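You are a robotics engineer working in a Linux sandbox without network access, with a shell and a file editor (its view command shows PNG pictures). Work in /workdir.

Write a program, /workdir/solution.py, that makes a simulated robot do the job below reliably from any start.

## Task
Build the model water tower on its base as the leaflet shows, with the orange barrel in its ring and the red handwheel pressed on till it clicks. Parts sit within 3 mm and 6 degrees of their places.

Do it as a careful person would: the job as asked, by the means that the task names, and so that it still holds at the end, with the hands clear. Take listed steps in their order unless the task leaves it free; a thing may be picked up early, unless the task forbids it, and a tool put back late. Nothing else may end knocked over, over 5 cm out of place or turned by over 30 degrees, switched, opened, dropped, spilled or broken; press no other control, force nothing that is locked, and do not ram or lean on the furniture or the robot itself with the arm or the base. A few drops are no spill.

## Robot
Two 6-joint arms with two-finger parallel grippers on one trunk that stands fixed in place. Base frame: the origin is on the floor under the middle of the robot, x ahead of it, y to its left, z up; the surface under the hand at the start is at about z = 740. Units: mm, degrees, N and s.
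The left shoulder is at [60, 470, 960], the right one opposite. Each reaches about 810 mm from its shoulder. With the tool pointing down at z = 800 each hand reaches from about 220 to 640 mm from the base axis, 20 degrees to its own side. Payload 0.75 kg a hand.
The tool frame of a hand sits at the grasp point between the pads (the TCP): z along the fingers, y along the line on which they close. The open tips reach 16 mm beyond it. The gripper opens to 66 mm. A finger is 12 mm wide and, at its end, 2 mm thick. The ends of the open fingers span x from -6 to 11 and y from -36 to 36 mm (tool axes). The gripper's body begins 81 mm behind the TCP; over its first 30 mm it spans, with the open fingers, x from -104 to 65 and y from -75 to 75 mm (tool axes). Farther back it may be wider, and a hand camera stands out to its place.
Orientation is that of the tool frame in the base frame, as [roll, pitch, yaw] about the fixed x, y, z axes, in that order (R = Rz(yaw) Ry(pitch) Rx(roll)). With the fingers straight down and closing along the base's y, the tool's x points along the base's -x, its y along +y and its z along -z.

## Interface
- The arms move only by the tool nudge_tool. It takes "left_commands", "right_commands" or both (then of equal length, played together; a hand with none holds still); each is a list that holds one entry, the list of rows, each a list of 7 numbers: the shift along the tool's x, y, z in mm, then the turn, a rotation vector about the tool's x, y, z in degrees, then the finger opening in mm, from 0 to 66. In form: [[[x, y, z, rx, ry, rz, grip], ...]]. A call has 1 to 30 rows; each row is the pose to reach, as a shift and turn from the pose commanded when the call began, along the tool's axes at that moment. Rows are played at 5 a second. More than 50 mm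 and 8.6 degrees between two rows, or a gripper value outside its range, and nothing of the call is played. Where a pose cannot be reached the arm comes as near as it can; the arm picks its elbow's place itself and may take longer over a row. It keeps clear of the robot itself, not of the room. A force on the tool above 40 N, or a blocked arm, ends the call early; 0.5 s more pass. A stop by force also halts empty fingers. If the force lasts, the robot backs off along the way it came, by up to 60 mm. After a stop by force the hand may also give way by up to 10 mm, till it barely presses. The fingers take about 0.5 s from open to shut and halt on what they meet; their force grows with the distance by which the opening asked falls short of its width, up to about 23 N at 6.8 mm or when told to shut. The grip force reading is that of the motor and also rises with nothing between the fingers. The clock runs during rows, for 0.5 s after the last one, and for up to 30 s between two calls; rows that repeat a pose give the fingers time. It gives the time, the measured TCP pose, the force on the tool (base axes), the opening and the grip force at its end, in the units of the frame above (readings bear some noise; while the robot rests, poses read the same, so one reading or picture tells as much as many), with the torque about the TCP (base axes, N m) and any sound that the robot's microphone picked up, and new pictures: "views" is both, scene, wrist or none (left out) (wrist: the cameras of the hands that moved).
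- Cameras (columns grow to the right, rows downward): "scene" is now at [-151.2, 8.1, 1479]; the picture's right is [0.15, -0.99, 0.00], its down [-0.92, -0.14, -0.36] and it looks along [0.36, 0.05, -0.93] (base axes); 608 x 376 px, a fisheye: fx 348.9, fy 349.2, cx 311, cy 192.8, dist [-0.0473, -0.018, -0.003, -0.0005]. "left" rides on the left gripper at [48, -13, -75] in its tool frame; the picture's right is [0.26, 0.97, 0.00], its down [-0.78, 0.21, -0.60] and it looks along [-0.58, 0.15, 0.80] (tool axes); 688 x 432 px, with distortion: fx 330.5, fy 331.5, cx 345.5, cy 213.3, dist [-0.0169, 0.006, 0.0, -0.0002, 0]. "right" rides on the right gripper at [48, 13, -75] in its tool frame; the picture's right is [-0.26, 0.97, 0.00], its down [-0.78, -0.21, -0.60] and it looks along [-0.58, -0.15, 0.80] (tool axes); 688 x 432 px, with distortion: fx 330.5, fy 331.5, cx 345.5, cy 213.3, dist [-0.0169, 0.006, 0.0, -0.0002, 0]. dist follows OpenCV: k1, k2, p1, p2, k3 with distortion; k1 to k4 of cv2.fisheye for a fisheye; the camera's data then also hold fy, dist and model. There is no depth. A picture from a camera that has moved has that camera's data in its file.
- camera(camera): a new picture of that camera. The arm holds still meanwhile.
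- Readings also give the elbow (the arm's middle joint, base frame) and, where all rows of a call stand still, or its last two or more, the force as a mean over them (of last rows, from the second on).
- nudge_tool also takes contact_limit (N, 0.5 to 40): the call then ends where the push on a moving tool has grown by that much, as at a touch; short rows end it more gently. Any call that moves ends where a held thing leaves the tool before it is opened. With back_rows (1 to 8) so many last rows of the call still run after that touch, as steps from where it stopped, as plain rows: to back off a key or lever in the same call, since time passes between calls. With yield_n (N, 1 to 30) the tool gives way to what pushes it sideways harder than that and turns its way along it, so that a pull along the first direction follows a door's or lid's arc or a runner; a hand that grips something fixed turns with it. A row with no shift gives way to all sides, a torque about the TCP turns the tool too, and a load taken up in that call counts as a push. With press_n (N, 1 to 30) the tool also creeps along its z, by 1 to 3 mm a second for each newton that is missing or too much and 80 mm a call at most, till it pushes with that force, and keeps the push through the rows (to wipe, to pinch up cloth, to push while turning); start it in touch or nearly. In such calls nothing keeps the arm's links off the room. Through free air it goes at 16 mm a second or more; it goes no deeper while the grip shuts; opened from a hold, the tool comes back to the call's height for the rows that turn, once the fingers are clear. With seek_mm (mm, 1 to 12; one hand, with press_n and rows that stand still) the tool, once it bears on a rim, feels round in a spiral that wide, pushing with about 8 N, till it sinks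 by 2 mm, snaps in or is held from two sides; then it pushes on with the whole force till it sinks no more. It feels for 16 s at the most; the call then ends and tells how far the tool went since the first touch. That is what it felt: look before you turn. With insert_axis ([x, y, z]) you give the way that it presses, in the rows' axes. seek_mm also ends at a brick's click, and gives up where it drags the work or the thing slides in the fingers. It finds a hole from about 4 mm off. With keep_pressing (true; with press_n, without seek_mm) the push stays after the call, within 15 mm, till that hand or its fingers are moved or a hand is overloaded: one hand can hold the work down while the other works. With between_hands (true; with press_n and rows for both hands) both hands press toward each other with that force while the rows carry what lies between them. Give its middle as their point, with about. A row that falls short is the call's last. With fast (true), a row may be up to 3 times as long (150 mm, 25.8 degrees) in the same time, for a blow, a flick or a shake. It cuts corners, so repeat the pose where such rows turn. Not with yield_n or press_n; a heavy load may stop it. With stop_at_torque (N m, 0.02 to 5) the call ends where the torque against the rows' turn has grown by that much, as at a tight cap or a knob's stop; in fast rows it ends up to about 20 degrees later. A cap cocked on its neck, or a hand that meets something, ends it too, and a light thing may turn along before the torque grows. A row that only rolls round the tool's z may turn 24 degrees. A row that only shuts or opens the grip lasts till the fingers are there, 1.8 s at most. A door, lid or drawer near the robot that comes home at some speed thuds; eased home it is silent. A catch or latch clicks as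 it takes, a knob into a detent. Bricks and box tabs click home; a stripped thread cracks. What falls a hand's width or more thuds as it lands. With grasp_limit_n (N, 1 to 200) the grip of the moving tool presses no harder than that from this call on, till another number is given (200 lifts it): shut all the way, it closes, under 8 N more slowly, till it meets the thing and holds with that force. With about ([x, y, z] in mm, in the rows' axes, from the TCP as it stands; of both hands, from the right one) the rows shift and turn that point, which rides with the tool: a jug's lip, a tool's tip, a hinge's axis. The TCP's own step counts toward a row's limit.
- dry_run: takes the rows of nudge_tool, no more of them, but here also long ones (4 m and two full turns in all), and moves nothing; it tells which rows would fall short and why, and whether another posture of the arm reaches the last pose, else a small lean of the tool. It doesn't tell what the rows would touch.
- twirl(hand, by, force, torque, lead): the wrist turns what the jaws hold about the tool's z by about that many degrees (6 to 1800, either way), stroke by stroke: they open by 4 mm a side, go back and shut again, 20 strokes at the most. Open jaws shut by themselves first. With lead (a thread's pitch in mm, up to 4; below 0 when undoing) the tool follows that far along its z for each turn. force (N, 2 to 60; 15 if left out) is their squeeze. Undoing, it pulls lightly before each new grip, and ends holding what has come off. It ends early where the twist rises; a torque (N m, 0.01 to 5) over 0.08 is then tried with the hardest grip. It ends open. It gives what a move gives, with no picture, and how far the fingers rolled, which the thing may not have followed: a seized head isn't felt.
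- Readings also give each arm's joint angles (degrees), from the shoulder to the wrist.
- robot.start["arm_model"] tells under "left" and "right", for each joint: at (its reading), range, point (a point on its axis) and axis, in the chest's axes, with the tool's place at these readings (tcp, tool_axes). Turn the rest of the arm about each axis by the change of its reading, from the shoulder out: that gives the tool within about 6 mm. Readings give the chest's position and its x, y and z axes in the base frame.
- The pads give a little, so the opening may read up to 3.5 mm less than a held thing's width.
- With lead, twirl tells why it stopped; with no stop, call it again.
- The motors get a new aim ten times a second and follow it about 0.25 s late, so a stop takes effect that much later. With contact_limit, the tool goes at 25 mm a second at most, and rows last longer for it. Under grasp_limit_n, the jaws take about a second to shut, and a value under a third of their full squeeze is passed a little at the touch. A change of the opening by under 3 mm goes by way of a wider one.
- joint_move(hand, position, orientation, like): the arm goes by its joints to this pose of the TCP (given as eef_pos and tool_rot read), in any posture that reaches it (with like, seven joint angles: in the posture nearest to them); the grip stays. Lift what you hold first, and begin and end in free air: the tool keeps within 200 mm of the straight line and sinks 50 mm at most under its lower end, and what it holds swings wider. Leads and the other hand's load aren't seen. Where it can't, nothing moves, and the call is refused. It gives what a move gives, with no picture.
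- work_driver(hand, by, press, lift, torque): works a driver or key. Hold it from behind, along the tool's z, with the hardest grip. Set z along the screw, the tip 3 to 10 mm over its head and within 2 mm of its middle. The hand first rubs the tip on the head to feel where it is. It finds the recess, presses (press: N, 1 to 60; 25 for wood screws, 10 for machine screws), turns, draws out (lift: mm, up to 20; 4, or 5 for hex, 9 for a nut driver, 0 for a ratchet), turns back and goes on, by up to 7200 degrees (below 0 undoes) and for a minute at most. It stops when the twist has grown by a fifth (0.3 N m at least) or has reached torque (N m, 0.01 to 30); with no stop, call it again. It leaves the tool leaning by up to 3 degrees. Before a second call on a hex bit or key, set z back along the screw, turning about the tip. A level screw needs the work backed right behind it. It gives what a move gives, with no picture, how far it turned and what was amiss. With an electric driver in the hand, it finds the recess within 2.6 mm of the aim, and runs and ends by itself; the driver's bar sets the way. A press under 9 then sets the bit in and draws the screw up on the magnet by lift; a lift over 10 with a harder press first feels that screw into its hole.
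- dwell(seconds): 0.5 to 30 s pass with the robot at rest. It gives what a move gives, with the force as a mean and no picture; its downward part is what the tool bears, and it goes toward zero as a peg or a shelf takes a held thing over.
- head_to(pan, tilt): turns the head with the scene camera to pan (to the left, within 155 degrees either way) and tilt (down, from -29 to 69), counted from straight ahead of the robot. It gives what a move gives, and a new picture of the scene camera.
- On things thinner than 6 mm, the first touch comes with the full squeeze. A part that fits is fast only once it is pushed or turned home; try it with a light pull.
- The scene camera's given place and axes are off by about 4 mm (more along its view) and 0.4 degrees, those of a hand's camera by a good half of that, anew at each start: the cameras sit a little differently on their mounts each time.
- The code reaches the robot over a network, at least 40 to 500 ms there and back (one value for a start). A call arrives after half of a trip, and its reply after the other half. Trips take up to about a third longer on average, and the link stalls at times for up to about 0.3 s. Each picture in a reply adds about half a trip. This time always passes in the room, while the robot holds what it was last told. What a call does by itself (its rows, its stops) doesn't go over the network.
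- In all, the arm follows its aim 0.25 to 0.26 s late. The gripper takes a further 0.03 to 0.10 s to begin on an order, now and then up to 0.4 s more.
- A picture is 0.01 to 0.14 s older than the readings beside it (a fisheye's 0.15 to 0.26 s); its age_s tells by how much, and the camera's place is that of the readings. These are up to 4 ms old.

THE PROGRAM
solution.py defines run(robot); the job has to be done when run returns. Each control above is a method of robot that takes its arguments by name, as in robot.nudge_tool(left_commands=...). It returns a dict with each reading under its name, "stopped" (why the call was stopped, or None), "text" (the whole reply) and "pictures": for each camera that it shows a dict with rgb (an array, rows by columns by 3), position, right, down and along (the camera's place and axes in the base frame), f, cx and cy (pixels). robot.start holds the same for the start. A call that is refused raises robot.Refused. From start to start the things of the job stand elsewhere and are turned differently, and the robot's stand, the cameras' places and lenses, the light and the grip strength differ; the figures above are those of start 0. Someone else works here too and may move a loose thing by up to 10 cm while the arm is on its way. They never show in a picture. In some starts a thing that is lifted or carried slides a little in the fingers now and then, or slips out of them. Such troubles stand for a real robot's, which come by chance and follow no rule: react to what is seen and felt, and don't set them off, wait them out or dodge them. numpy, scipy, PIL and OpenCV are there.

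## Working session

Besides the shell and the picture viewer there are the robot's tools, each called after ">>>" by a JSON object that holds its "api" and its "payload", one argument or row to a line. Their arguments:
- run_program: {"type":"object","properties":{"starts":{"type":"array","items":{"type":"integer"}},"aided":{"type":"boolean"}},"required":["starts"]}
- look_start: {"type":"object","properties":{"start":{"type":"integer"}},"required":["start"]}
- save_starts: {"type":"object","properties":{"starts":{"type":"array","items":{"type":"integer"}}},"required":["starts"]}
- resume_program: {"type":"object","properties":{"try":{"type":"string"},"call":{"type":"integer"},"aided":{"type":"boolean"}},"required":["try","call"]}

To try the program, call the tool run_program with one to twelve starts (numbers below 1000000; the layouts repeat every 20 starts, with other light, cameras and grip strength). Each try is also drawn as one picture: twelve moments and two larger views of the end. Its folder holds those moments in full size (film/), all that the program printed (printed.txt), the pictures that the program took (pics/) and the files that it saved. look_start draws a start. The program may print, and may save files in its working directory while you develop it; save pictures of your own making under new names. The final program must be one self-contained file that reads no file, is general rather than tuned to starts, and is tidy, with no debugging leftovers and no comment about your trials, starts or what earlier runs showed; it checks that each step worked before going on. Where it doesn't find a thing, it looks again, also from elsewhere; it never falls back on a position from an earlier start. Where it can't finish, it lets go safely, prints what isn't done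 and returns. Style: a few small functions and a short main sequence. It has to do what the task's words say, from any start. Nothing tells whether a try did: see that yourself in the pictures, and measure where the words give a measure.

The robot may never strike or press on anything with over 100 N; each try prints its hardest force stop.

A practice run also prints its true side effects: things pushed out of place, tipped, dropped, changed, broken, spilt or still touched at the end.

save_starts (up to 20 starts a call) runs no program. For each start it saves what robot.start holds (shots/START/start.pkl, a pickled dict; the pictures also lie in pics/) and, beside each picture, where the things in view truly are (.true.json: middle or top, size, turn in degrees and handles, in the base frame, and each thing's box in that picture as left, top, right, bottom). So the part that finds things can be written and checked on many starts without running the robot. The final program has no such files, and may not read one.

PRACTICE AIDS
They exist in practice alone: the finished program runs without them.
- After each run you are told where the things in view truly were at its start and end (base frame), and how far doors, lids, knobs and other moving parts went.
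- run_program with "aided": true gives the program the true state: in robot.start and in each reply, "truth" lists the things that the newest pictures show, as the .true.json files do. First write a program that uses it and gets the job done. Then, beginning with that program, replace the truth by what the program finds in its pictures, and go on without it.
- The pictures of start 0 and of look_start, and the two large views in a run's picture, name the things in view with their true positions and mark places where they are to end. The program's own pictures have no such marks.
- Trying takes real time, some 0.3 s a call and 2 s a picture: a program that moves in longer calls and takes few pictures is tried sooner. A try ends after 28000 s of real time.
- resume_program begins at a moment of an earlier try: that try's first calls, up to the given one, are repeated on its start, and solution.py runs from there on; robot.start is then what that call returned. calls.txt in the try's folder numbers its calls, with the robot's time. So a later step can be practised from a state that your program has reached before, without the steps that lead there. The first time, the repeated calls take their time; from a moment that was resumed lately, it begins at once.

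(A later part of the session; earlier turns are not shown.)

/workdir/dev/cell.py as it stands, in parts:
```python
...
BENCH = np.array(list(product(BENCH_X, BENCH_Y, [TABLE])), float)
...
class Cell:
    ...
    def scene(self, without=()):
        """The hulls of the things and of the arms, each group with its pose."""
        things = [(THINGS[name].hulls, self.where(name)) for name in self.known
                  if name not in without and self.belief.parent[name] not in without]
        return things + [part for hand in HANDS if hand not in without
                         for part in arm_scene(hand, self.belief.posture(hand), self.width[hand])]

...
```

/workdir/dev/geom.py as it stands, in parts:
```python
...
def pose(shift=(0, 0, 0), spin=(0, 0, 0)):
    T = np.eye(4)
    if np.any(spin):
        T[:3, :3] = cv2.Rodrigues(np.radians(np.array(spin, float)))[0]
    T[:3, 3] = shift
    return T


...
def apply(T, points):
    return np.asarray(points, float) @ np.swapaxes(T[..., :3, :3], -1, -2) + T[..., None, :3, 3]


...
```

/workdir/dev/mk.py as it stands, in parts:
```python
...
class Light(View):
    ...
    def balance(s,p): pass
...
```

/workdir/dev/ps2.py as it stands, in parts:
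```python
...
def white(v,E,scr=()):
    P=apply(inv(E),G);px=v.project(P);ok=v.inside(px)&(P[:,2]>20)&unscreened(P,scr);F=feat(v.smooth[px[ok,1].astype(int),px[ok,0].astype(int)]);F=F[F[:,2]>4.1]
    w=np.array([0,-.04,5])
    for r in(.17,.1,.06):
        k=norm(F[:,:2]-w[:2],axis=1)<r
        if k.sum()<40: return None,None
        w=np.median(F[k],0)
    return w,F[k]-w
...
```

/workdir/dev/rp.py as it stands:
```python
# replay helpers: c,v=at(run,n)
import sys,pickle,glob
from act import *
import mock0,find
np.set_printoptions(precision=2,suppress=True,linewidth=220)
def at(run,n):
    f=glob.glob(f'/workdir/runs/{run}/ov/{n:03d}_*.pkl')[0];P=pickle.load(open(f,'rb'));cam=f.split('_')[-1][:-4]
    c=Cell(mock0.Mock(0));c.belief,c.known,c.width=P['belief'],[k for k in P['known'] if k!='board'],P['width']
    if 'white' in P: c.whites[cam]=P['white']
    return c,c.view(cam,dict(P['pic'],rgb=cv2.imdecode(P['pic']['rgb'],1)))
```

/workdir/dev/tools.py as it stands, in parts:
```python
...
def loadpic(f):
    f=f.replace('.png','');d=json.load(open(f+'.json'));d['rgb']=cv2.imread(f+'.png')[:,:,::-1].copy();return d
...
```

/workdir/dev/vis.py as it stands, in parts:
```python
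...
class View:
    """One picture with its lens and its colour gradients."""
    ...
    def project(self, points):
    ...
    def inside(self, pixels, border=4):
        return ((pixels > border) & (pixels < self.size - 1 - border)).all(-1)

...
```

```bash
cd /workdir/dev; cat act.py
```

```text
from plan import *


# ---------------------------------------------------------------- picking up and putting down

IN_HAND = np.array([1.0, 0.4, 1.0, 1.2, 2.5, 1.2])
PINCH = pose((FINGER_MIDDLE, 0, 10))
NUDGED = np.array([0.7, 0.7, 0.05, 0.03, 0.03, 0.5])


def look(cell, hand, *names):
    view = cell.picture(hand)
    return {name: cell.measure(view, name) for name in names}


def tool_for(cell, name, T):
    """The tool's pose that puts the held thing at T."""
    return T @ inv(cell.belief.value[name])


def loosen_hold(cell, name, factor):
    cell.belief.loosen(name, scatter(factor * IN_HAND, inv(cell.belief.value[name]) @ PINCH))


def grasp(cell, hand, name, grip, rise):
    """Looks at a thing on the way to it and grips it."""
    def tool(back):
        return cell.where(name) @ grip.tool @ pose((0, 0, -back))

    opening = opening_for(grip.width, TAKING)
    cell.make_room(hand, cell.posture_for(hand, np.array([tool(BACK), tool(0), raised(tool(0), rise)])))
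    cell.travel(hand, cell.posture_for(hand, tool(BACK)))
    cell.set_grip(hand, OPEN)
    cell.belief.loosen(name, rough_spread(name, cell.where(name), 6) / 16)
    for back, strict in ((32, True), (15, False), (0, False)):
        if not cell.measure(cell.picture(hand), name, strict) and strict:
            raise Lost(name)
        if cell.room_for(hand, cell.posture_for(hand, tool(0)), cell.scene([name, *HANDS]), opening) < -2:
            raise Lost(name)
        cell.set_grip(hand, opening)
        cell.slide(hand, tool(back), 8)
    cell.settle(hand, tool(0), (tool(0) @ PINCH)[:3, 3], 1.2, 3)
    held = moved(twist(inv(cell.where(hand)) @ tool(0)) * [1, 0, 1, 0, 1, 0]) @ inv(grip.tool)
    cell.set_grip(hand, 0)
    if not -3.8 < cell.width[hand] - grip.width < 3:
        raise Lost(name)
    cell.gripped[hand] = cell.width[hand]
    cell.put(name, hand, held, np.zeros(6))
    loosen_hold(cell, name, 1)


def origin_of(cell, name, rise):
    """The seat to which a thing that has just been gripped can be brought back."""
    T = cell.belief.between('rack', name)
    if name in RACK_PLACES and tilt(T) < 20 and norm((T - RACK_PLACES[name])[:3, 3]) < 10:
        return Seat('rack', T @ moved(THINGS[name].offset(T, RACK_PLACES[name])), rise=rise)
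    return Seat(None, cell.where(name), rise=rise)


def lift(cell, hand, name, origin):
    """Raises a gripped thing. One that stands in the rack is set upright first, lest it jam and take the rack along."""
    T, racked = cell.where(name), origin.holder == 'rack'
    watched = racked and look(cell, hand, 'rack')['rack']
    for wiggle in (0, 0.7, 1.2):
        if racked:
            T = pose(T[:3, 3], (0, 0, heading(T)))
            cell.slide(hand, tool_for(cell, name, T), 3, False)
        for height in (6, 12, 18) if wiggle else ():
            cell.slide(hand, tool_for(cell, name, raised(T, height)), 2, False)
            cell.wiggle(hand, wiggle)
        lifted = T @ pose((0, 0, origin.rise)) if name in RACK_PLACES and tilt(T) < 20 else raised(T, origin.rise)
        cell.slide(hand, tool_for(cell, name, lifted), 5, False)
        cell.belief.loosen('rack', NUDGED * bool(watched))
        if look(cell, hand, name, *['rack'] * bool(watched)).get('rack') is not False:
            return
    raise Trouble(f'the {name} is stuck in the rack')


def let_go(cell, hand):
    """Opens the fingers a little, short of anything that they meet, and draws them back."""
    for name in cell.held(hand):
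        cell.put(name, None, cell.where(name), rough_spread(name, cell.where(name), 3))
    cell.relax(hand)
    if cell.grip[hand] == 0:
        cell.set_grip(hand, opening_for(cell.width[hand] + 2, LEAVING))
        if cell.width[hand] < cell.grip[hand] - 2:
            cell.set_grip(hand, cell.width[hand] - 1)
    cell.slide(hand, cell.where(hand) @ pose((0, 0, -BACK)), 8, False)


def see_held(cell, hand, name, marks=()):
    """Measures the held thing, which may have slid in the fingers, and the marks that it is to meet."""
    views = [cell.picture(eye) for eye in [OTHER[hand]] * bool(marks) + [hand]]
    if marks and not any([cell.measure(view, mark) for view in views for mark in marks]):
        raise Lost('base')
    for factor in (0.7, 3):
        loosen_hold(cell, name, factor)
        seen = [cell.measure(view, name) for view in views]
        if True in seen and (False not in seen or factor > 1):
            return
    raise Trouble(f'the {name} is not seen in the hand')


def height_over(cell, name, target):
    return cell.where(name)[2, 3] - target[2, 3]


def sink(cell, hand, name, target, bottom):
    """Lowers the held thing to that height over its target; where it sticks, wiggles it and pushes harder."""
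    sticks, height = 0, height_over(cell, name, target)
    while height > bottom and sticks < 4:
        goal, before = max(bottom - 2, height - (6 if sticks else 16)) - 2 * sticks, height
        cell.slide(hand, tool_for(cell, name, raised(target, goal)), 3, False)
        if height_over(cell, name, target) > max(bottom, goal + 4.5):
            cell.wiggle(hand, 1 + 0.2 * sticks)
        height = min(height, height_over(cell, name, target))
        sticks = sticks + 1 if height > before - 4 else 0
    return height <= bottom


def tipped(seat, target, outward):
    """A pose near the target that leans away from the tower, shifted so far outward."""
    away = turn(2, np.degrees(np.arctan2(seat.place[1, 3], seat.place[0, 3])))
    return target @ away @ pose((outward, 0, 0), (0, 9, 0)) @ inv(away)


def pass_gate(cell, hand, name, seat, gate, bottom):
    """Lines the part up over one gate, watched by both hands, and lowers it through."""
    level, *marks = gate
    for _ in range(4):
        for height, within in ((level + 6, 1.2), (level + 3.5, 0.7)):
            see_held(cell, hand, name, marks)
            target = seat.where(cell, marks[0])
            entry = tipped(seat, target, -2) if seat.tipped else target
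            cell.settle(hand, tool_for(cell, name, raised(entry, height)), raised(target, level)[:3, 3], within)
        for outward in (-2, 2.5) if seat.tipped else ():
            cell.slide(hand, tool_for(cell, name, raised(tipped(seat, target, outward), level - 3)), 1, False)
        if sink(cell, hand, name, target, max(bottom, level - 6)) and sink(cell, hand, name, target, bottom) \
                or height_over(cell, name, target) < seat.slack:
            return
        cell.relax(hand)
        cell.slide(hand, tool_for(cell, name, raised(target, level + 8)), 4, False)
        cell.belief.loosen('base', NUDGED)
    raise Trouble(f'the {name} does not go in')


def watch(cell, hand, name, seat, level):
    """Brings the other hand to where it will see the part meet a gate."""
    watcher, target, thing = OTHER[hand], seat.where(cell), THINGS[name]
    tools = tool_for(cell, name, np.array([raised(target, height) for height in (level + 5, 0, seat.rise)]))
    arms = [arm_scene(hand, q, cell.width[hand]) for q in cell.posture_for(hand, np.r_[tools, tools[1:2] @ pose((0, 0, -BACK))])]
    things, part = cell.scene(HANDS), [(thing.hulls, raised(target, height)) for height in (0, seat.rise)]
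    foot = apply(raised(target, level + 5), thinned(thing.shape.points[thing.shape.points[:, 2] < 12], 12))
    ahead = unit((foot.mean(0) - (tools[0] @ MOUNT[hand])[:3, 3]) * [1, 1, 0])
    unlike = [side * 0.87 * ahead - (0, 0, 0.5) for side in (1, -1)]
    _, q = viewpoint(cell, watcher, foot, things + part + sum(arms, []), 150, 30, unlike, things + arms[0])
    cell.travel(watcher, park_posture(watcher) if q is None or cell.route(watcher, q) is None else q)
    cell.set_grip(watcher, OPEN)


def carry(cell, hand, name, seat):
    postures = cell.posture_for(hand, tool_for(cell, name, np.array([raised(seat.where(cell), z) for z in (seat.rise, 0)])))
    cell.make_room(hand, postures)
    cell.travel(hand, postures[0])


def put_down(cell, hand, name, seat):
    carry(cell, hand, name, seat)
    with suppress(Trouble):
        see_held(cell, hand, name)
    if seat.holder:
        look(cell, hand, seat.holder)
    target = seat.where(cell)
    cell.settle(hand, tool_for(cell, name, raised(target, 24)), target[:3, 3], 1.0)
    if not sink(cell, hand, name, target, 8):
        raise Trouble(f'the {name} does not come down')
    cell.slide(hand, tool_for(cell, name, raised(target, -3)), 2, False)
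    let_go(cell, hand)


def insert(cell, hand, name, seat):
    carry(cell, hand, name, seat)
    cell.belief.loosen('base', NUDGED)
    cell.clicked &= name != 'wheel'
    try:
        for gate, bottom in zip(seat.gates, [level + 9 for level, *_ in seat.gates[1:]] + [2 + seat.catch]):
            watch(cell, hand, name, seat, gate[0])
            pass_gate(cell, hand, name, seat, gate, bottom)
    except Trouble:
        if cell.held(hand):
            cell.slide(hand, raised(cell.where(hand), seat.rise - height_over(cell, name, seat.where(cell))), 3, False)
        raise
    cell.slide(hand, tool_for(cell, name, raised(seat.where(cell, 'base'), -3)), 2, False)
    cell.put(name, seat.holder, seat.on(seat.holder), np.ones(6))
    let_go(cell, hand)
    cell.belief.loosen('base', 2 * NUDGED)
    look(cell, OTHER[hand], 'base')


def transfer(cell, name, seat):
    """Makes one move of a thing toward its seat; if that fails in the hand, the thing is put back."""
    move = plan_move(cell, name, seat)
    cell.belief.turn_frame(name, move.symmetry)
    try:
        grasp(cell, move.hand, name, move.grip, move.rise)
        origin = origin_of(cell, name, move.rise)
        lift(cell, move.hand, name, origin)
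        (insert if move.seat.gates else put_down)(cell, move.hand, name, move.seat)
    except Trouble:
        with suppress(Trouble):
            if cell.held(move.hand):
                put_down(cell, move.hand, name, origin)
        if cell.grip[move.hand] == 0:
            let_go(cell, move.hand)
        raise


# ---------------------------------------------------------------- the job

def is_seated(cell, name):
    """Whether a part is seen at its seat from two sides; if so, it counts as part of the tower from here on."""
    seat, thing, seen = SEATS[name], THINGS[name], []
    if norm(middle_of(thing.shape, seat.where(cell)) - middle_of(thing.shape, cell.where(name))) > 8:
        return False
    cell.put(name, seat.holder, cell.belief.between(seat.holder, name), [2, 2, 3, 1.5, 1.5, 0.1 if thing.round else 2.5])
    for view in views_of(cell, name, 4, elevation=40):
        cell.belief.loosen('base', NUDGED)
        seen += [cell.measure(view, other) for other in dict.fromkeys(['base', seat.holder, name])][-1:]
        if seen.count(True) - seen.count(False) == 2:
            break
    else:
        raise Lost(name)
    error = thing.offset(seat.where(cell), cell.where(name))
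    if max(norm(error[:2]), abs(error[2]), norm(error[3:]) / 2) > 2.6 + seat.catch:
        return False
    cell.put(name, seat.holder, seat.on(seat.holder) @ moved(error * [0.7, 0.7, 0.3, 0.5, 0.5, 0.7]), [0.4, 0.4, 0.3, 0.7, 0.7, 0.7])
    return True


def install(cell, name):
    """Moves a part until it is seen at its seat. After a failure, it and what it rests on are sought anew."""
    cell.tried.clear()
    if is_missing(cell, name):
        locate(cell, name)
    for _ in range(12):
        try:
            if is_seated(cell, name):
                return
            transfer(cell, name, SEATS[name])
        except Trouble as trouble:
            print(f'{trouble}; trying again')
            for other in dict.fromkeys([getattr(trouble, 'name', cell.root(name)), cell.root(name), name]):
                (find if other == 'rack' else locate)(cell, other)
            map_bare_table(cell)
            position_base(cell)
    raise Trouble(f'the {name} could not be fitted')


def press_wheel(cell):
    """Pushes the handwheel down with shut fingertips, harder and harder, until it has clicked."""
    for depth in (6, 12, 20, 30):
        if cell.clicked:
            return
        move = plan_move(cell, 'wheel', SEATS['wheel'])
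        hand, tool = move.hand, cell.where('wheel') @ move.symmetry @ move.grip.tool
        cell.make_room(hand, cell.posture_for(hand, np.array([raised(tool, 40), tool])))
        cell.travel(hand, cell.posture_for(hand, raised(tool, 40)))
        look(cell, hand, 'base', 'wheel')
        cell.set_grip(hand, 0)
        tips = (tool @ pose((FINGER_MIDDLE, 0, 16)))[:3, 3]
        tool = shifted(tool, apply(cell.where('wheel'), [(0, 0, 10)])[0] - tips)
        cell.settle(hand, raised(tool, 8), tips, 1)
        cell.slide(hand, raised(tool, -depth), 1.5, False)
        cell.slide(hand, raised(tool, 40), 8, False)
        cell.set_grip(hand, OPEN)
    if not cell.clicked:
        raise Trouble('the wheel does not click')


def survey(cell):
    """Finds everything, and learns the errors of both arms from looks at the base."""
    for hand in HANDS:
        cell.measure_mount(cell.view(hand, cell.robot.start['pictures'][hand]), hand)
        cell.restart(hand)
    for name in THINGS:
        forget(cell, name)
    for name, place in RACK_PLACES.items():
        cell.put(name, 'rack', place, [1, 1, 0.1, 2, 2, 2])
    view = overview(cell)
    for name in ('leaflet', 'rack', 'base'):
        for sighting in sightings(cell, view, name)[:1]:
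            adopt(cell, view, name, sighting)
    locate(cell, 'base')
    for hand in HANDS:
        for view in views_of(cell, 'base', 3, [hand]):
            cell.measure(view, 'base')
    for name in ('rack', 'platform', 'frame', 'green', 'roof', 'cream', 'barrel', 'wheel'):
        find(cell, name)
    locate(cell, 'base')
    map_bare_table(cell)


def drag_base(cell, goal):
    """Slides the base over the table. It is too heavy to be carried, so the hand only takes some of its weight."""
    move = plan_move(cell, 'base', Seat(None, goal, rise=THINGS['base'].lift))
    hand, lag = move.hand, np.zeros(3)
    try:
        grasp(cell, hand, 'base', move.grip, move.rise)
        lift(cell, hand, 'base', origin_of(cell, 'base', move.rise))
        for _ in range(4):
            cell.slide(hand, tool_for(cell, 'base', shifted(raised(goal, move.rise), lag)), 4, False)
            see_held(cell, hand, 'base')
            miss = twist(goal @ inv(cell.where('base')))[5], (goal - cell.where('base'))[:3, 3] * [1, 1, 0]
            if abs(miss[0]) < 3 and norm(miss[1]) < 5:
                break
            lag = np.clip(lag + 0.8 * miss[1], -15, 15)
        cell.slide(hand, raised(cell.where(hand), goal[2, 3] - cell.where('base')[2, 3] - 2), 4, False)
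    finally:
        if cell.grip[hand] == 0:
            let_go(cell, hand)


def position_base(cell):
    """Moves the base, while it is bare and if need be, to where every seat can be reached."""
    for _ in range(4):
        goal = best_base_pose(cell) if cell.family('base') == ['base'] else None
        if goal is None:
            return
        with suppress(Trouble):
            drag_base(cell, goal)
        locate(cell, 'base')


def run(robot):
    cell, left_to_do = Cell(robot), list(SEATS)
    try:
        survey(cell)
        position_base(cell)
        for name in SEATS:
            install(cell, name)
            if name == 'wheel':
                press_wheel(cell)
            left_to_do.remove(name)
        print('The water tower is built.')
    except Trouble as trouble:
        print(f'Not done: {", ".join(left_to_do)}, because {trouble}.')
    for hand in HANDS:
        with suppress(Trouble):
            if cell.grip[hand] == 0:
                let_go(cell, hand)
            cell.park(hand)
```

```bash
cd /workdir/dev; cat tools.py w30.py env.sh; ls ../runs/028_start204/pics | head -30; ls ../runs/028_start201/pics | wc -l; ls ../runs/028_start201 ../runs/028_start201/film
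```

```text
import sys,json,pickle,glob
sys.path.insert(0,'/workdir/dev')
from vis import *
import kin
np.set_printoptions(precision=2,suppress=True,linewidth=200)
def loadpic(f):
    f=f.replace('.png','');d=json.load(open(f+'.json'));d['rgb']=cv2.imread(f+'.png')[:,:,::-1].copy();return d
def draw(view,items,zoom=3,box=None,size=None,flip=True,screens=(),gain=1.0):
    pts=[]
    for shape,T in items:
        i=visible(view,shape,T,screens,3000)
        if len(i): pts.append(view.project(apply(T,shape.points[i])))
    P=np.vstack(pts) if pts else np.array([[0,0],view.size-1.])
    if box is None: box=np.r_[np.maximum(P.min(0)-15,0),np.minimum(P.max(0)+15,view.size)].astype(int)
    box=np.array(box)
    if size: zoom=size/max(box[2:]-box[:2])
    im=cv2.resize(np.clip(view.rgb[box[1]:box[3],box[0]:box[2],::-1]*float(gain),0,255).astype(np.uint8),None,fx=zoom,fy=zoom,interpolation=cv2.INTER_CUBIC)
    for p in ((P-box[:2]+.5)*zoom-.5).round().astype(int):
        if 0<=p[0]<im.shape[1]-1 and 0<=p[1]<im.shape[0]-1: im[p[1]:p[1]+2,p[0]:p[0]+2]=(255,255,0) if pts else 0
    return im[::-1,::-1].copy() if flip else im
def sheet(ims,cols,out='/workdir/dev/v/a.png'):
    H=max(i.shape[0] for i in ims);W=max(i.shape[1] for i in ims)
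    ims=[cv2.copyMakeBorder(i,0,H-i.shape[0],0,W-i.shape[1],0) for i in ims]
    while len(ims)%cols: ims.append(ims[0]*0)
    cv2.imwrite(out,np.vstack([np.hstack(ims[i:i+cols]) for i in range(0,len(ims),cols)]))
def tune(build,params,free,obs,rounds=3,spread=np.diag([3,3,3,2,2,2.])**2,quiet=False):
    """obs: list of [view,T,screens]; refines params and poses together"""
    params=dict(params)
    for rd in range(rounds):
        S=build(**params);dP=[]
        for k in free:
            S2=build(**dict(params,**{k:params[k]+.05}))
            a=np.concatenate([s.start for s in S2.solids]);b=np.concatenate([s.end for s in S2.solids])
            dP.append((a[S.edge]*(1-S.share)+b[S.edge]*S.share-S.points)/.05 if len(a)==sum(len(s.start) for s in S.solids) else 0*S.points)
        dP=np.stack(dP,-1);H=np.eye(len(free))*10;g=np.zeros(len(free));ms=[]
        for o in obs:
            v,T,scr=o[:3];i=visible(v,S,T,scr,1500)
            if len(i)<20: continue
            o[1],_,m=refine(v,S,i,T,inv(spread),T,(1.6,1.1));ms.append(m)
            px,n,J,br=outline(v,S,i,o[1]);w=1.6 if rd<rounds-3 else 1.0
            off,cl=edge_peaks(v,px,n,br,5);pull=(cl*np.exp(-.5*(off/w)**2))**2;pull/=pull.sum(1)[:,None]+.08
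            W=pull.sum(1);Wr=(pull*off).sum(1);Jp=np.einsum('nj,njk->nk',J[:,:3],dP[i])
            A=J.T@(J*W[:,None])+inv(spread)*.1;B=J.T@(Jp*W[:,None]);K=np.linalg.solve(A,B)
            H+=Jp.T@(Jp*W[:,None])-B.T@K;g+=Jp.T@Wr-K.T@(J.T@Wr)
        for k,d in zip(free,np.linalg.solve(H,g)): params[k]+=np.clip(d*1.3,-.5,.5)
    if not quiet: print('match',np.mean(ms).round(3),len(ms),{k:round(float(params[k]),2) for k in free})
    return params
from rp import *
from tools import loadpic
import find,time
def fresh(run):
    c=Cell(mock0.Mock(0))
    for h in HANDS: c.belief.read(h,park_posture(h))
    for n in THINGS: forget(c,n)
    for n,p in RACK_PLACES.items(): c.put(n,'rack',p,[1,1,.1,2,2,2])
    return c
if __name__=='__main__':
  for run in sys.argv[1:]:
    c=fresh(run);f=sorted(glob.glob(f'/workdir/runs/{run}/pics/*scene.png'))[1];v=c.view('scene',loadpic(f));print(run,f[-13:],v.white,v.floor)
    for n in('leaflet','rack','base'):
        S=sightings(c,v,n);print(n,[(round(s.score,2),np.round(find.DEV[s.score][:3],2).tolist(),(c.where(v.eye)@s.seen)[:3,3].round().tolist(),round(heading(c.where(v.eye)@s.seen))) for s in S[:3]])
        if S: adopt(c,v,n,S[0])
export OMP_NUM_THREADS=1 OPENBLAS_NUM_THREADS=1
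000_left.json
000_left.png
000_right.json
000_right.png
000_scene.json
000_scene.png
006_scene.json
006_scene.png
009_right.json
009_right.png
014_left.json
014_left.png
016_left.json
016_left.png
019_left.json
019_left.png
021_left.json
021_left.png
026_right.json
026_right.png
029_right.json
029_right.png
031_right.json
031_right.png
034_left.json
034_left.png
038_scene.json
038_scene.png
041_left.json
041_left.png
698
../runs/028_start201:
calls.txt
film
film.png
pics
printed.txt
solution.py

../runs/028_start201/film:
00_0s.png
01_285s.png
02_645s.png
03_1060s.png
04_1439s.png
05_1876s.png
06_2116s.png
07_2186s.png
08_2231s.png
09_2276s.png
10_2300s.png
11_2343s.png
```

```bash
cd /workdir/dev; cat kit.py belief.py
```

```text
from belief import *


# ---------------------------------------------------------------- the kit

UPRIGHT = (np.eye(4),)
LEANS = np.arange(-110, 111, 10)
FINGER_MIDDLE = 3.2
Grip = namedtuple('Grip', 'tool width cost')


class Thing:
    """A thing's shape, the turns that leave it unchanged, the ways it can rest on a table and be gripped.

    A close-up of it has at least the given score."""

    def __init__(self, solids, turns=1, grips=(), rests=UPRIGHT, bulk=None, spacing=2.0, flip=(), lean=7, lift=30, score=0.17):
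        self.shape, self.lean, self.lift, self.score = Shape(solids, spacing), lean, lift, score
        self.hulls = [solid.hull for solid in bulk or solids]
        self.turns, self.round = turns, turns > 4
        self.symmetries = every(spins(turns), [np.eye(4), *flip])
        self.rests = [raised(T, -apply(T, self.shape.corners)[:, 2].min()) for T in rests]
        self.grips = [grip for group in grips for grip in group]

    def offset(self, goal, T):
        """The least step from the goal to a pose like T."""
        steps = twist(inv(goal) @ T @ self.symmetries)
        return steps[norm(steps, axis=1).argmin()] * [1, 1, 1, 1, 1, not self.round]


def grips(point, beyond, width, yaws=(0,), lean=110, cost=0):
    """Tool poses at which the fingertips reach so far beyond a point of a thing."""
    return [Grip(pose(point) @ pointing(yaw, angle)[0] @ pose((-FINGER_MIDDLE, 0, reach - 16)), width, cost)
            for yaw in yaws for angle, reach in np.broadcast(LEANS, beyond) if abs(angle) <= lean and reach > -5]


def shallow(depth):
    """For each lean, the reach at which a fingertip's corner passes the axis of a lying thing by that depth."""
    return (depth - 5 * abs(np.cos(np.radians(LEANS)))) / (abs(np.sin(np.radians(LEANS))) + 1e-6)


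def cup(foot, top, outside, hole, chamfer=1.5):
    return [(outside, foot), (outside, top), *[(hole + chamfer, top)] * (chamfer > 0), (hole, top - chamfer), (hole, foot)]


def rod(paint, radius, start, end, weight=1.0):
    way = np.subtract(end, start)
    spin = unit(np.cross([0, 0, 1], way)) * np.degrees(np.arccos(unit(way)[2]))
    return lathed(paint, [(radius, 0), (radius, norm(way))], start, spin, sides=8, weight=weight)


CORNERS = [(x, y, 0) for x in (-36, 36) for y in (-36, 36)]
SLOT, RING, VALVE = (0, -58.5, 0), (-74, -35, 0), (73.8, -30, 0)
LYING = (turn(1, 90),)
UPSIDE_DOWN = (turn(1, 180),)


def make_base():
    rim = np.array([np.add(centre, 30 * turn(2, 90 * i + a)[:2, 0]) for i, centre in
                    enumerate([(70, 35.5), (-70, 35.5), (-70, -51.5), (70, -51.5)]) for a in (0, 30, 60, 90)])
    return Thing([Solid('ground', np.array([np.c_[rim, np.full(len(rim), z)] for z in (0, 15)]), weight=0),
                  *(squared('stone', cup(15.2, 31.3, 10.37, 5.22), at) for at in CORNERS),
                  lathed('stone', cup(15.2, 29.3, 10.55, 5.22)),
                  squared('stone', cup(15.2, 25.2, 6.07, 2.46), SLOT, longer=(9, 0)),
                  lathed('stone', cup(15.2, 20.7, 14.7, 11.5, 0), RING),
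                  squared('green', [(10.9, 15.2), (10.9, 30.5)], VALVE),
                  lathed('steel', [(2.86, 30.5), (2.86, 39.3)], VALVE, sides=12),
                  rod('blue', 2.8, (10, 0, 18.7), (62, 0, 18.7))],
                 grips=[grips((0, 0, 25), 5, 21, np.arange(0, 360, 15), 50)], lean=0.4, lift=24)


RACK_PLACES = {**{f'leg {i + 1}': pose((75, 53.2 * (i - 1.5), 8)) for i in range(4)},
               'pipe': pose((-0.2, 59.8, 8)), 'ladder': pose((-0.2, -40.5, 8), (0, 0, -90))}


def make_rack():
    at = [T[:3, 3] * [1, 1, 0] for T in RACK_PLACES.values()]
    return Thing([*(squared('wood', cup(8, 26.3, 10.64, 6.88, 0), xy) for xy in at[:4]),
                  lathed('wood', cup(8, 26.3, 12, 6.3, 0), at[4]),
                  squared('wood', cup(8, 26.3, 7.76, 4.06, 0), at[5], longer=(0, 9.1)),
                  brick('wood', (-110, 110), (-110, 110), (0, 8), weight=0.3)], lean=0.4)


def make_leg():
    holds = [grips((0, 0, 93), 10, 10), grips((0, 0, 93), 3.5, 10, cost=3), grips((0, 0, 90), shallow(3.8), 10, cost=5),
             grips((0, 0, 68), shallow(3.8), 10, cost=7), grips((0, 0, 25), np.where(abs(LEANS) > 70, 3, -9), 10, cost=9)]
    return Thing([squared('rust', [(3.5, 0), (5, 1.5), (5, 50.7)]), squared('rust', [(7.8, 50.7), (7.8, 53)]),
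                  squared('rust', [(5, 53), (5, 103.9)]), lathed('rust', [(2.95, 103.9), (2.95, 111.5), (1.1, 114.5)], sides=12)],
                 4, holds, UPRIGHT + (turn(1, 88),), lift=40)


def make_pipe():
    holds = [grips((0, 0, 130), 7, 10), grips((0, 0, 129), shallow(3.8), 10, cost=3), grips((0, 0, 85), shallow(3.8), 10, cost=9)]
    return Thing([lathed('blue', [(3.45, 0), (4.95, 1.5), (4.95, 136), (3.45, 137.5)], sides=16)], 12, holds, UPRIGHT + LYING,
                 flip=[pose((0, 0, 137.5), (0, 180, 0))], lift=40)


def make_ladder():
    rails = [squared('yellow', [(0.5, 0), (1.45, 1), (1.45, 134.7), (0.5, 135.7)], (x, 0, 0), longer=(0, 0.63))
             for x in (-9.53, 9.53)]
    rungs = [rod('yellow', 1.05, (-8.1, 0, z), (8.1, 0, z), 0.5) for z in np.linspace(6, 129.7, 18)]
    holds = [*(grips((0, y, 131), 5, 22, [90]) for y in (-2, 2)),
             grips((0, 0, 126), shallow(1.6), 22, [90], cost=4), grips((0, 0, 129), 5, 4, cost=8),
             grips((0, 0, 85), shallow(1.6), 22, [90], cost=9)]
    return Thing(rails + rungs, 2, holds, UPRIGHT + (turn(0, 90),),
                 [brick('yellow', (-11, 11), (-2, 2), (0, 135.7))], flip=[pose((0, 0, 135.7), (0, 180, 0))], lift=40)


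def make_frame():
    sleeves = [squared('steel', cup(0, 17.8, 8.22, 5.48, 1.2), at) for at in CORNERS]
    girder = [[brick('steel', (-27.8, 27.8), (34, 38), z, spin=(0, 0, 90 * side)) for side in range(4)]
              for z in ((0, 2.4), (15.4, 17.8), (0, 17.8))]
    return Thing(sleeves + girder[0] + girder[1], 4, [grips((0, 36, 11), 7, 4, [0, 180], 50)],
                 bulk=sleeves + girder[2], flip=[pose((0, 0, 17.8), (0, 180, 0))])


def make_platform():
    body = [brick('deck', (-51.9, 51.9), (-51.9, 51.9), (0, 5)),
            lathed('steel', [(24.75, 5), (24.75, 13.5), (23.25, 15), (7, 15), (5.45, 13.4), (5.45, 5)], sides=32),
            squared('steel', cup(0, 5, 6.6, 3.7, 0), (0, -58.3, 0), longer=(8.7, 0), weight=2.5)]
    holes = [lathed('dark', [(3.6, 5), (3.6, 5.01)], at, sides=12) for at in CORNERS]
    posts = [(-15, -50.3), (-50.3, -50.3), (-50.3, 50.3), (50.3, 50.3), (50.3, -50.3), (15, -50.3)]
    rails = [rod('steel', 0.8, (*a, 21), (*b, 21), 0.4) for a, b in zip(posts, posts[1:])]
    fences = [brick('steel', (a[0], b[0] + 0.5), (a[1], b[1] + 0.5), (5, 22)) for a, b in zip(posts, posts[1:])]
    return Thing(body + holes + rails, 1, [grips((0, 0, 12), 5, 49.5, np.arange(0, 360, 15), 50)], bulk=body + fences)


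def make_section(paint):
    body = [lathed(paint, [(27.95, 0), (27.95, 36)], sides=32),
            lathed('steel', [(24.7, 36), (24.7, 41.5), (23.2, 43)], sides=32)]
    bands = [lathed('rust', [(27.8, z), (27.8, z + 2.9)], sides=32, weight=0.5) for z in (3.2, 27.4)]
    return Thing(body + bands, 24, [grips((0, 0, 24), 8, 56, lean=80)], UPRIGHT + LYING, body)


def make_roof():
    return Thing([lathed('brick', [(30, 0), (30, 9.8), (7, 24.3)], sides=32),
                  lathed('brick', [(7, 24.3), (7, 37.5), (2.9, 40.6)], sides=16)], 24, [grips((0, 0, 32), 5, 14, lean=60)])


def make_wheel():
    return Thing([lathed('red', [(14, 4.1), (14, 12), (10.86, 12), (10.86, 8.8), (6.5, 8.8), (6.5, 9.8), (3.2, 9.8), (3.2, 0)])],
                 24, [grips((0, 0, 9), np.where(LEANS > -50, 5, -9), 28, lean=50)], turn(1, [0, 22, 45, 180]), spacing=1.5, score=0.33)


def make_barrel():
    holds = [grips((0, 0, 21), 6, 21.5), grips((0, 0, 21), 1.8, 21.5, cost=4)]
    return Thing([lathed('orange', [(10.7, 0), (10.7, 31.8)])], 24, holds, UPRIGHT + LYING,
                 spacing=1.5, flip=[pose((0, 0, 31.8), (0, 180, 0))], score=0.33)


def make_leaflet():
    return Thing([tapered('paper', (0, -210, 210, -96, 96), (265, -210, 210, 36, 42))], spacing=8, lean=0.4)


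LEGS = [f'leg {i}' for i in (1, 2, 3, 4)]
THINGS = {'base': make_base(), 'rack': make_rack(), 'leaflet': make_leaflet(), **dict.fromkeys(LEGS, make_leg()),
          'frame': make_frame(), 'platform': make_platform(), 'ladder': make_ladder(), 'pipe': make_pipe(),
          'green': make_section('green'), 'cream': make_section('cream'), 'roof': make_roof(),
          'wheel': make_wheel(), 'barrel': make_barrel()}
from arm import *


# ---------------------------------------------------------------- what is known, and how well

JITTER = np.array([0.25, 0.25, 0.25, 0.08, 0.08, 0.05])


def adjoint(T):
    """Maps a small step of the frame T to the same motion of the frame in which T is given."""
    A = np.kron(np.eye(2), T[:3, :3])
    A[:3, 3:] = np.radians(np.cross(T[:3, 3], T[:3, :3].T).T)
    return A


def scatter(deviations, frame=np.eye(4)):
    """The covariance of a thing's pose from standard deviations along the axes of a frame on it."""
    A = adjoint(frame)
    return A @ np.diag(np.square(deviations)) @ A.T


class Belief:
    """A Kalman filter over a tree of poses, and over the errors of the arms' joint readings."""

    def __init__(self):
        self.parent, self.value, self.slot, self.joints = {}, {}, {}, {}
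        self.cov = np.zeros((0, 0))
        for hand in HANDS:
            self.set(hand + ' joints', None, np.zeros(6), [0.9, 0.8, 0.8, 2.6, 2, 2.8])
            self.set(hand, None, np.eye(4), JITTER)
            self.set(hand + ' eye', hand, MOUNT[hand], [1.8, 1.8, 2.2, 0.2, 0.2, 0.2])

    def set(self, name, parent, value, spread):
        """Starts afresh with one entry; the spread is a covariance or six standard deviations."""
        if name not in self.slot:
            self.slot[name] = slice(len(self.cov), len(self.cov) + 6)
            self.cov = np.pad(self.cov, (0, 6))
        self.parent[name], self.value[name] = parent, value
        self.cov[self.slot[name]] = self.cov[:, self.slot[name]] = 0
        self.loosen(name, spread)

    def loosen(self, name, spread):
        self.cov[self.slot[name], self.slot[name]] += spread if np.ndim(spread) == 2 else scatter(spread)

    def read(self, hand, joints):
        """Takes a new reading. What was learnt about the arm's error at its last posture fades."""
        travel = norm(joints - self.joints.get(hand, joints))
        self.joints[hand] = joints
        if travel > 0.02:
            keep = 0.9 * np.exp(-travel / 15)
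            self.value[hand] = moved(keep * twist(self.value[hand]))
            self.cov[self.slot[hand]] *= keep
            self.cov[:, self.slot[hand]] *= keep
            self.loosen(hand, JITTER * np.sqrt(1 - keep ** 2))
            self.loosen(hand + ' joints', np.array([1, 1, 1, 2, 2, 2]) * 0.001 * np.sqrt(travel))

    def posture(self, hand):
        return self.joints[hand] + self.value[hand + ' joints']

    def where(self, name):
        if name in HANDS:
            return forward(name, self.posture(name)) @ self.value[name]
        return np.eye(4) if name is None else self.where(self.parent[name]) @ self.value[name]

    def between(self, frame, name):
        return inv(self.where(frame)) @ self.where(name)

    def jacobian(self, name, frame):
        """How each entry moves the named thing, as a step of the given frame."""
        J, back = np.zeros((6, len(self.cov))), inv(frame)
        while name is not None:
            J[:, self.slot[name]] = adjoint(back @ self.where(name))
            if name in HANDS:
                frames = joint_frames(name, self.posture(name))
                J[:, self.slot[name + ' joints']] = np.transpose([adjoint(back @ F)[:, 3 + axis]
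                                                                  for F, (axis, _) in zip(frames, LINKS)])
            name = self.parent[name]
        return J

    def doubt(self, frame, name):
        """The covariance of a thing's pose as seen from a frame, and its Jacobian."""
        at = self.where(name)
        J = self.jacobian(name, at) - self.jacobian(frame, at)
        return J @ self.cov @ J.T + np.diag([0.1, 0.1, 0.1, 0.06, 0.06, 0.06]) ** 2, J

    def update(self, frame, name, T, information):
        """Takes in a fit that began from the belief and ended at T."""
        spread, J = self.doubt(frame, name)
        gain = self.cov @ J.T @ inv(spread)
        step = gain @ twist(inv(self.between(frame, name)) @ T)
        self.cov -= gain @ (spread - inv(inv(spread) + information)) @ gain.T
        self.cov = (self.cov + self.cov.T) / 2
        for key, value in self.value.items():
            part = step[self.slot[key]]
            self.value[key] = value + part if value.ndim == 1 else value @ moved(part)

    def turn_frame(self, name, symmetry):
        """Describes a thing by another of its like frames."""
        A, slot = adjoint(inv(symmetry)), self.slot[name]
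        self.value[name] = self.value[name] @ symmetry
        self.cov[slot] = A @ self.cov[slot]
        self.cov[:, slot] = self.cov[:, slot] @ A.T
```

```bash
cd /workdir/dev; . ./env.sh; cat > wb1.py <<'E'
from w30 import *
# colour of table in every run's start pictures and first overview
import re,os
runs=sys.argv[1:]
for run in runs:
    ims=[]
    out=run
    for f in [f'/workdir/runs/{run}/pics/000_{k}.png' for k in('left','right')]+sorted(glob.glob(f'/workdir/runs/{run}/pics/*scene.png'))[1:2]:
        p=loadpic(f);v=View(p)
        E=pose(p['position'],Rotation.from_matrix(np.transpose([p[k] for k in('right','down','along')])).as_rotvec(True))
        v.balance(apply(inv(E),BENCH[::9]))
        px=v.project(apply(inv(E),BENCH));x,y=px[v.inside(px)].astype(int).T
        col=v.colours[y,x];col=col[col[:,2]>4.1]
        if len(col)<50: out+=f' | {f[-9:-4]} none';continue
        H,ex,ey=np.histogram2d(col[:,0],col[:,1],60,[[-.6,.6]]*2);H=cv2.GaussianBlur(H,(0,0),1.2)
        i,j=np.unravel_index(H.argmax(),H.shape)
        out+=f' | {f[-9:-4]} {v.white.round(2)} mode {ex[i]+.01:.2f},{ey[j]+.01:.2f} n={len(col)}'
    print(out)
E
python wb1.py $(ls ../runs | grep -E '^02[5-8]')
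```

```text
025_start80 | _left [ 0.01 -0.03  4.93] mode 0.01,-0.03 n=14862 | right [ 0.04 -0.08  4.62] mode 0.03,-0.07 n=12862 | scene [ 0.02 -0.04  4.83] mode 0.03,-0.03 n=38777
025_start81 | _left [ 0.02 -0.08  4.94] mode 0.01,-0.07 n=16296 | right [ 0.04 -0.12  4.88] mode 0.05,-0.11 n=16027 | scene [ 0.03 -0.1   4.91] mode 0.03,-0.09 n=36938
025_start84 | _left [ 0.1  -0.09  5.04] mode 0.09,-0.09 n=2447 | right [ 0.08 -0.12  4.9 ] mode 0.09,-0.11 n=17646 | scene [ 0.07 -0.1   5.05] mode 0.07,-0.09 n=38583
025_start85 | _left [ 0.01 -0.04  5.1 ] mode 0.01,-0.03 n=1237 | right [ 0.02 -0.07  4.96] mode 0.03,-0.07 n=18135 | scene [ 0.01 -0.05  4.86] mode 0.01,-0.05 n=36537
025_start87 | _left [ 0.04 -0.05  5.02] mode 0.03,-0.05 n=16575 | right [-0.01 -0.04  4.8 ] mode -0.01,-0.03 n=16924 | scene [ 0.03 -0.04  4.84] mode 0.03,-0.05 n=35390
025_start88 | _left [-0.1   0.01  5.2 ] mode -0.11,0.01 n=2498 | right [-0.03 -0.06  4.7 ] mode -0.03,-0.05 n=15874 | scene [ 0.   -0.06  4.9 ] mode 0.01,-0.07 n=37951
025_start89 | _left [ 0.04 -0.08  4.91] mode 0.05,-0.07 n=1818 | right [ 0.04 -0.11  4.71] mode 0.05,-0.11 n=14749 | scene [-0.02 -0.05  4.86] mode -0.03,-0.05 n=38744
025_start90 | _left [-0.   -0.04  4.91] mode 0.01,-0.05 n=14978 | right [ 0.07 -0.11  4.62] mode 0.07,-0.11 n=15300 | scene [-0.02 -0.04  4.88] mode -0.03,-0.03 n=38754
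025_start91 | _left [ 0.06 -0.13  4.98] mode 0.07,-0.13 n=16869 | right [ 0.04 -0.14  4.62] mode 0.03,-0.15 n=15137 | scene [ 0.04 -0.14  4.85] mode 0.03,-0.13 n=35753
025_start93 | _left [ 0.02 -0.03  5.03] mode 0.03,-0.03 n=16711 | right [ 0.03 -0.06  4.66] mode 0.03,-0.07 n=16648 | scene [ 0.03 -0.05  4.97] mode 0.03,-0.05 n=39680
025_start97 | _left [ 0.   -0.06  5.16] mode 0.01,-0.05 n=1660 | right [ 0.02 -0.07  4.91] mode 0.03,-0.07 n=11015 | scene [-0.   -0.08  4.98] mode -0.01,-0.07 n=37394
025_start98 | _left [ 0.05 -0.07  5.23] mode 0.05,-0.07 n=2679 | right [ 0.06 -0.08  5.14] mode 0.05,-0.07 n=17540 | scene [ 0.04 -0.07  5.05] mode 0.03,-0.07 n=38763Traceback (most recent call last):
  File "/workdir/dev/wb1.py", line 9, in <module>
    p=loadpic(f);v=View(p)
  File "/workdir/dev/tools.py", line 7, in loadpic
    f=f.replace('.png','');d=json.load(open(f+'.json'));d['rgb']=cv2.imread(f+'.png')[:,:,::-1].copy();return d
                                       ~~~~^^^^^^^^^^^
FileNotFoundError: [Errno 2] No such file or directory: '/workdir/runs/026_start66/pics/000_left.json'
```

```bash
cd /workdir/dev; cat mont.py; python mont.py v/a.png 2 1 0 ../runs/028_start201/pics/006_scene.png ../runs/028_start204/pics/006_scene.png ../runs/028_start201/pics/000_left.png ../runs/028_start204/pics/000_left.png ../runs/028_start201/pics/000_right.png ../runs/028_start204/pics/000_right.png; cat ../runs/028_start201/printed.txt
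```

```text
import sys,cv2,numpy as np,os
# usage: mont.py out cols scale flip files...
out,cols,sc,flip=sys.argv[1],int(sys.argv[2]),float(sys.argv[3]),int(sys.argv[4])
ims=[]
for f in sys.argv[5:]:
    im=cv2.imread(f)
    if flip: im=im[::-1,::-1].copy()
    im=cv2.resize(im,None,fx=sc,fy=sc,interpolation=cv2.INTER_CUBIC if sc>1 else cv2.INTER_AREA)
    cv2.putText(im,os.path.basename(f)[:-4],(5,16),0,.55,(0,255,255),2)
    ims.append(im)
H=max(i.shape[0] for i in ims);W=max(i.shape[1] for i in ims)
ims=[cv2.copyMakeBorder(i,0,H-i.shape[0],0,W-i.shape[1],0) for i in ims]
while len(ims)%cols: ims.append(ims[0]*0)
cv2.imwrite(out,np.vstack([np.hstack(ims[i:i+cols]) for i in range(0,len(ims),cols)]))
there is no way to grip the leg 3; trying again
there is no way to grip the leg 3; trying again
there is no way to grip the leg 3; trying again
there is no way to grip the leg 3; trying again
there is no way to grip the leg 3; trying again
there is no way to grip the leg 3; trying again
the leg 3 is not where it should be; trying again
the leg 3 is not where it should be; trying again
the leg 3 is not where it should be; trying again
the leg 3 is not where it should be; trying again
the platform does not come down; trying again
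the platform does not come down; trying again
the platform slipped out; trying again
the green is not where it should be; trying again
there is no way to grip the wheel; trying again
there is no way to grip the wheel; trying again
there is no way to grip the wheel; trying again
there is no way to grip the wheel; trying again
there is no way to grip the wheel; trying again
there is no way to grip the wheel; trying again
there is no way to grip the wheel; trying again
there is no way to grip the wheel; trying again
there is no way to grip the wheel; trying again
there is no way to grip the wheel; trying again
there is no way to grip the wheel; trying again
there is no way to grip the wheel; trying again
Not done: wheel, barrel, because the wheel could not be fitted.
```

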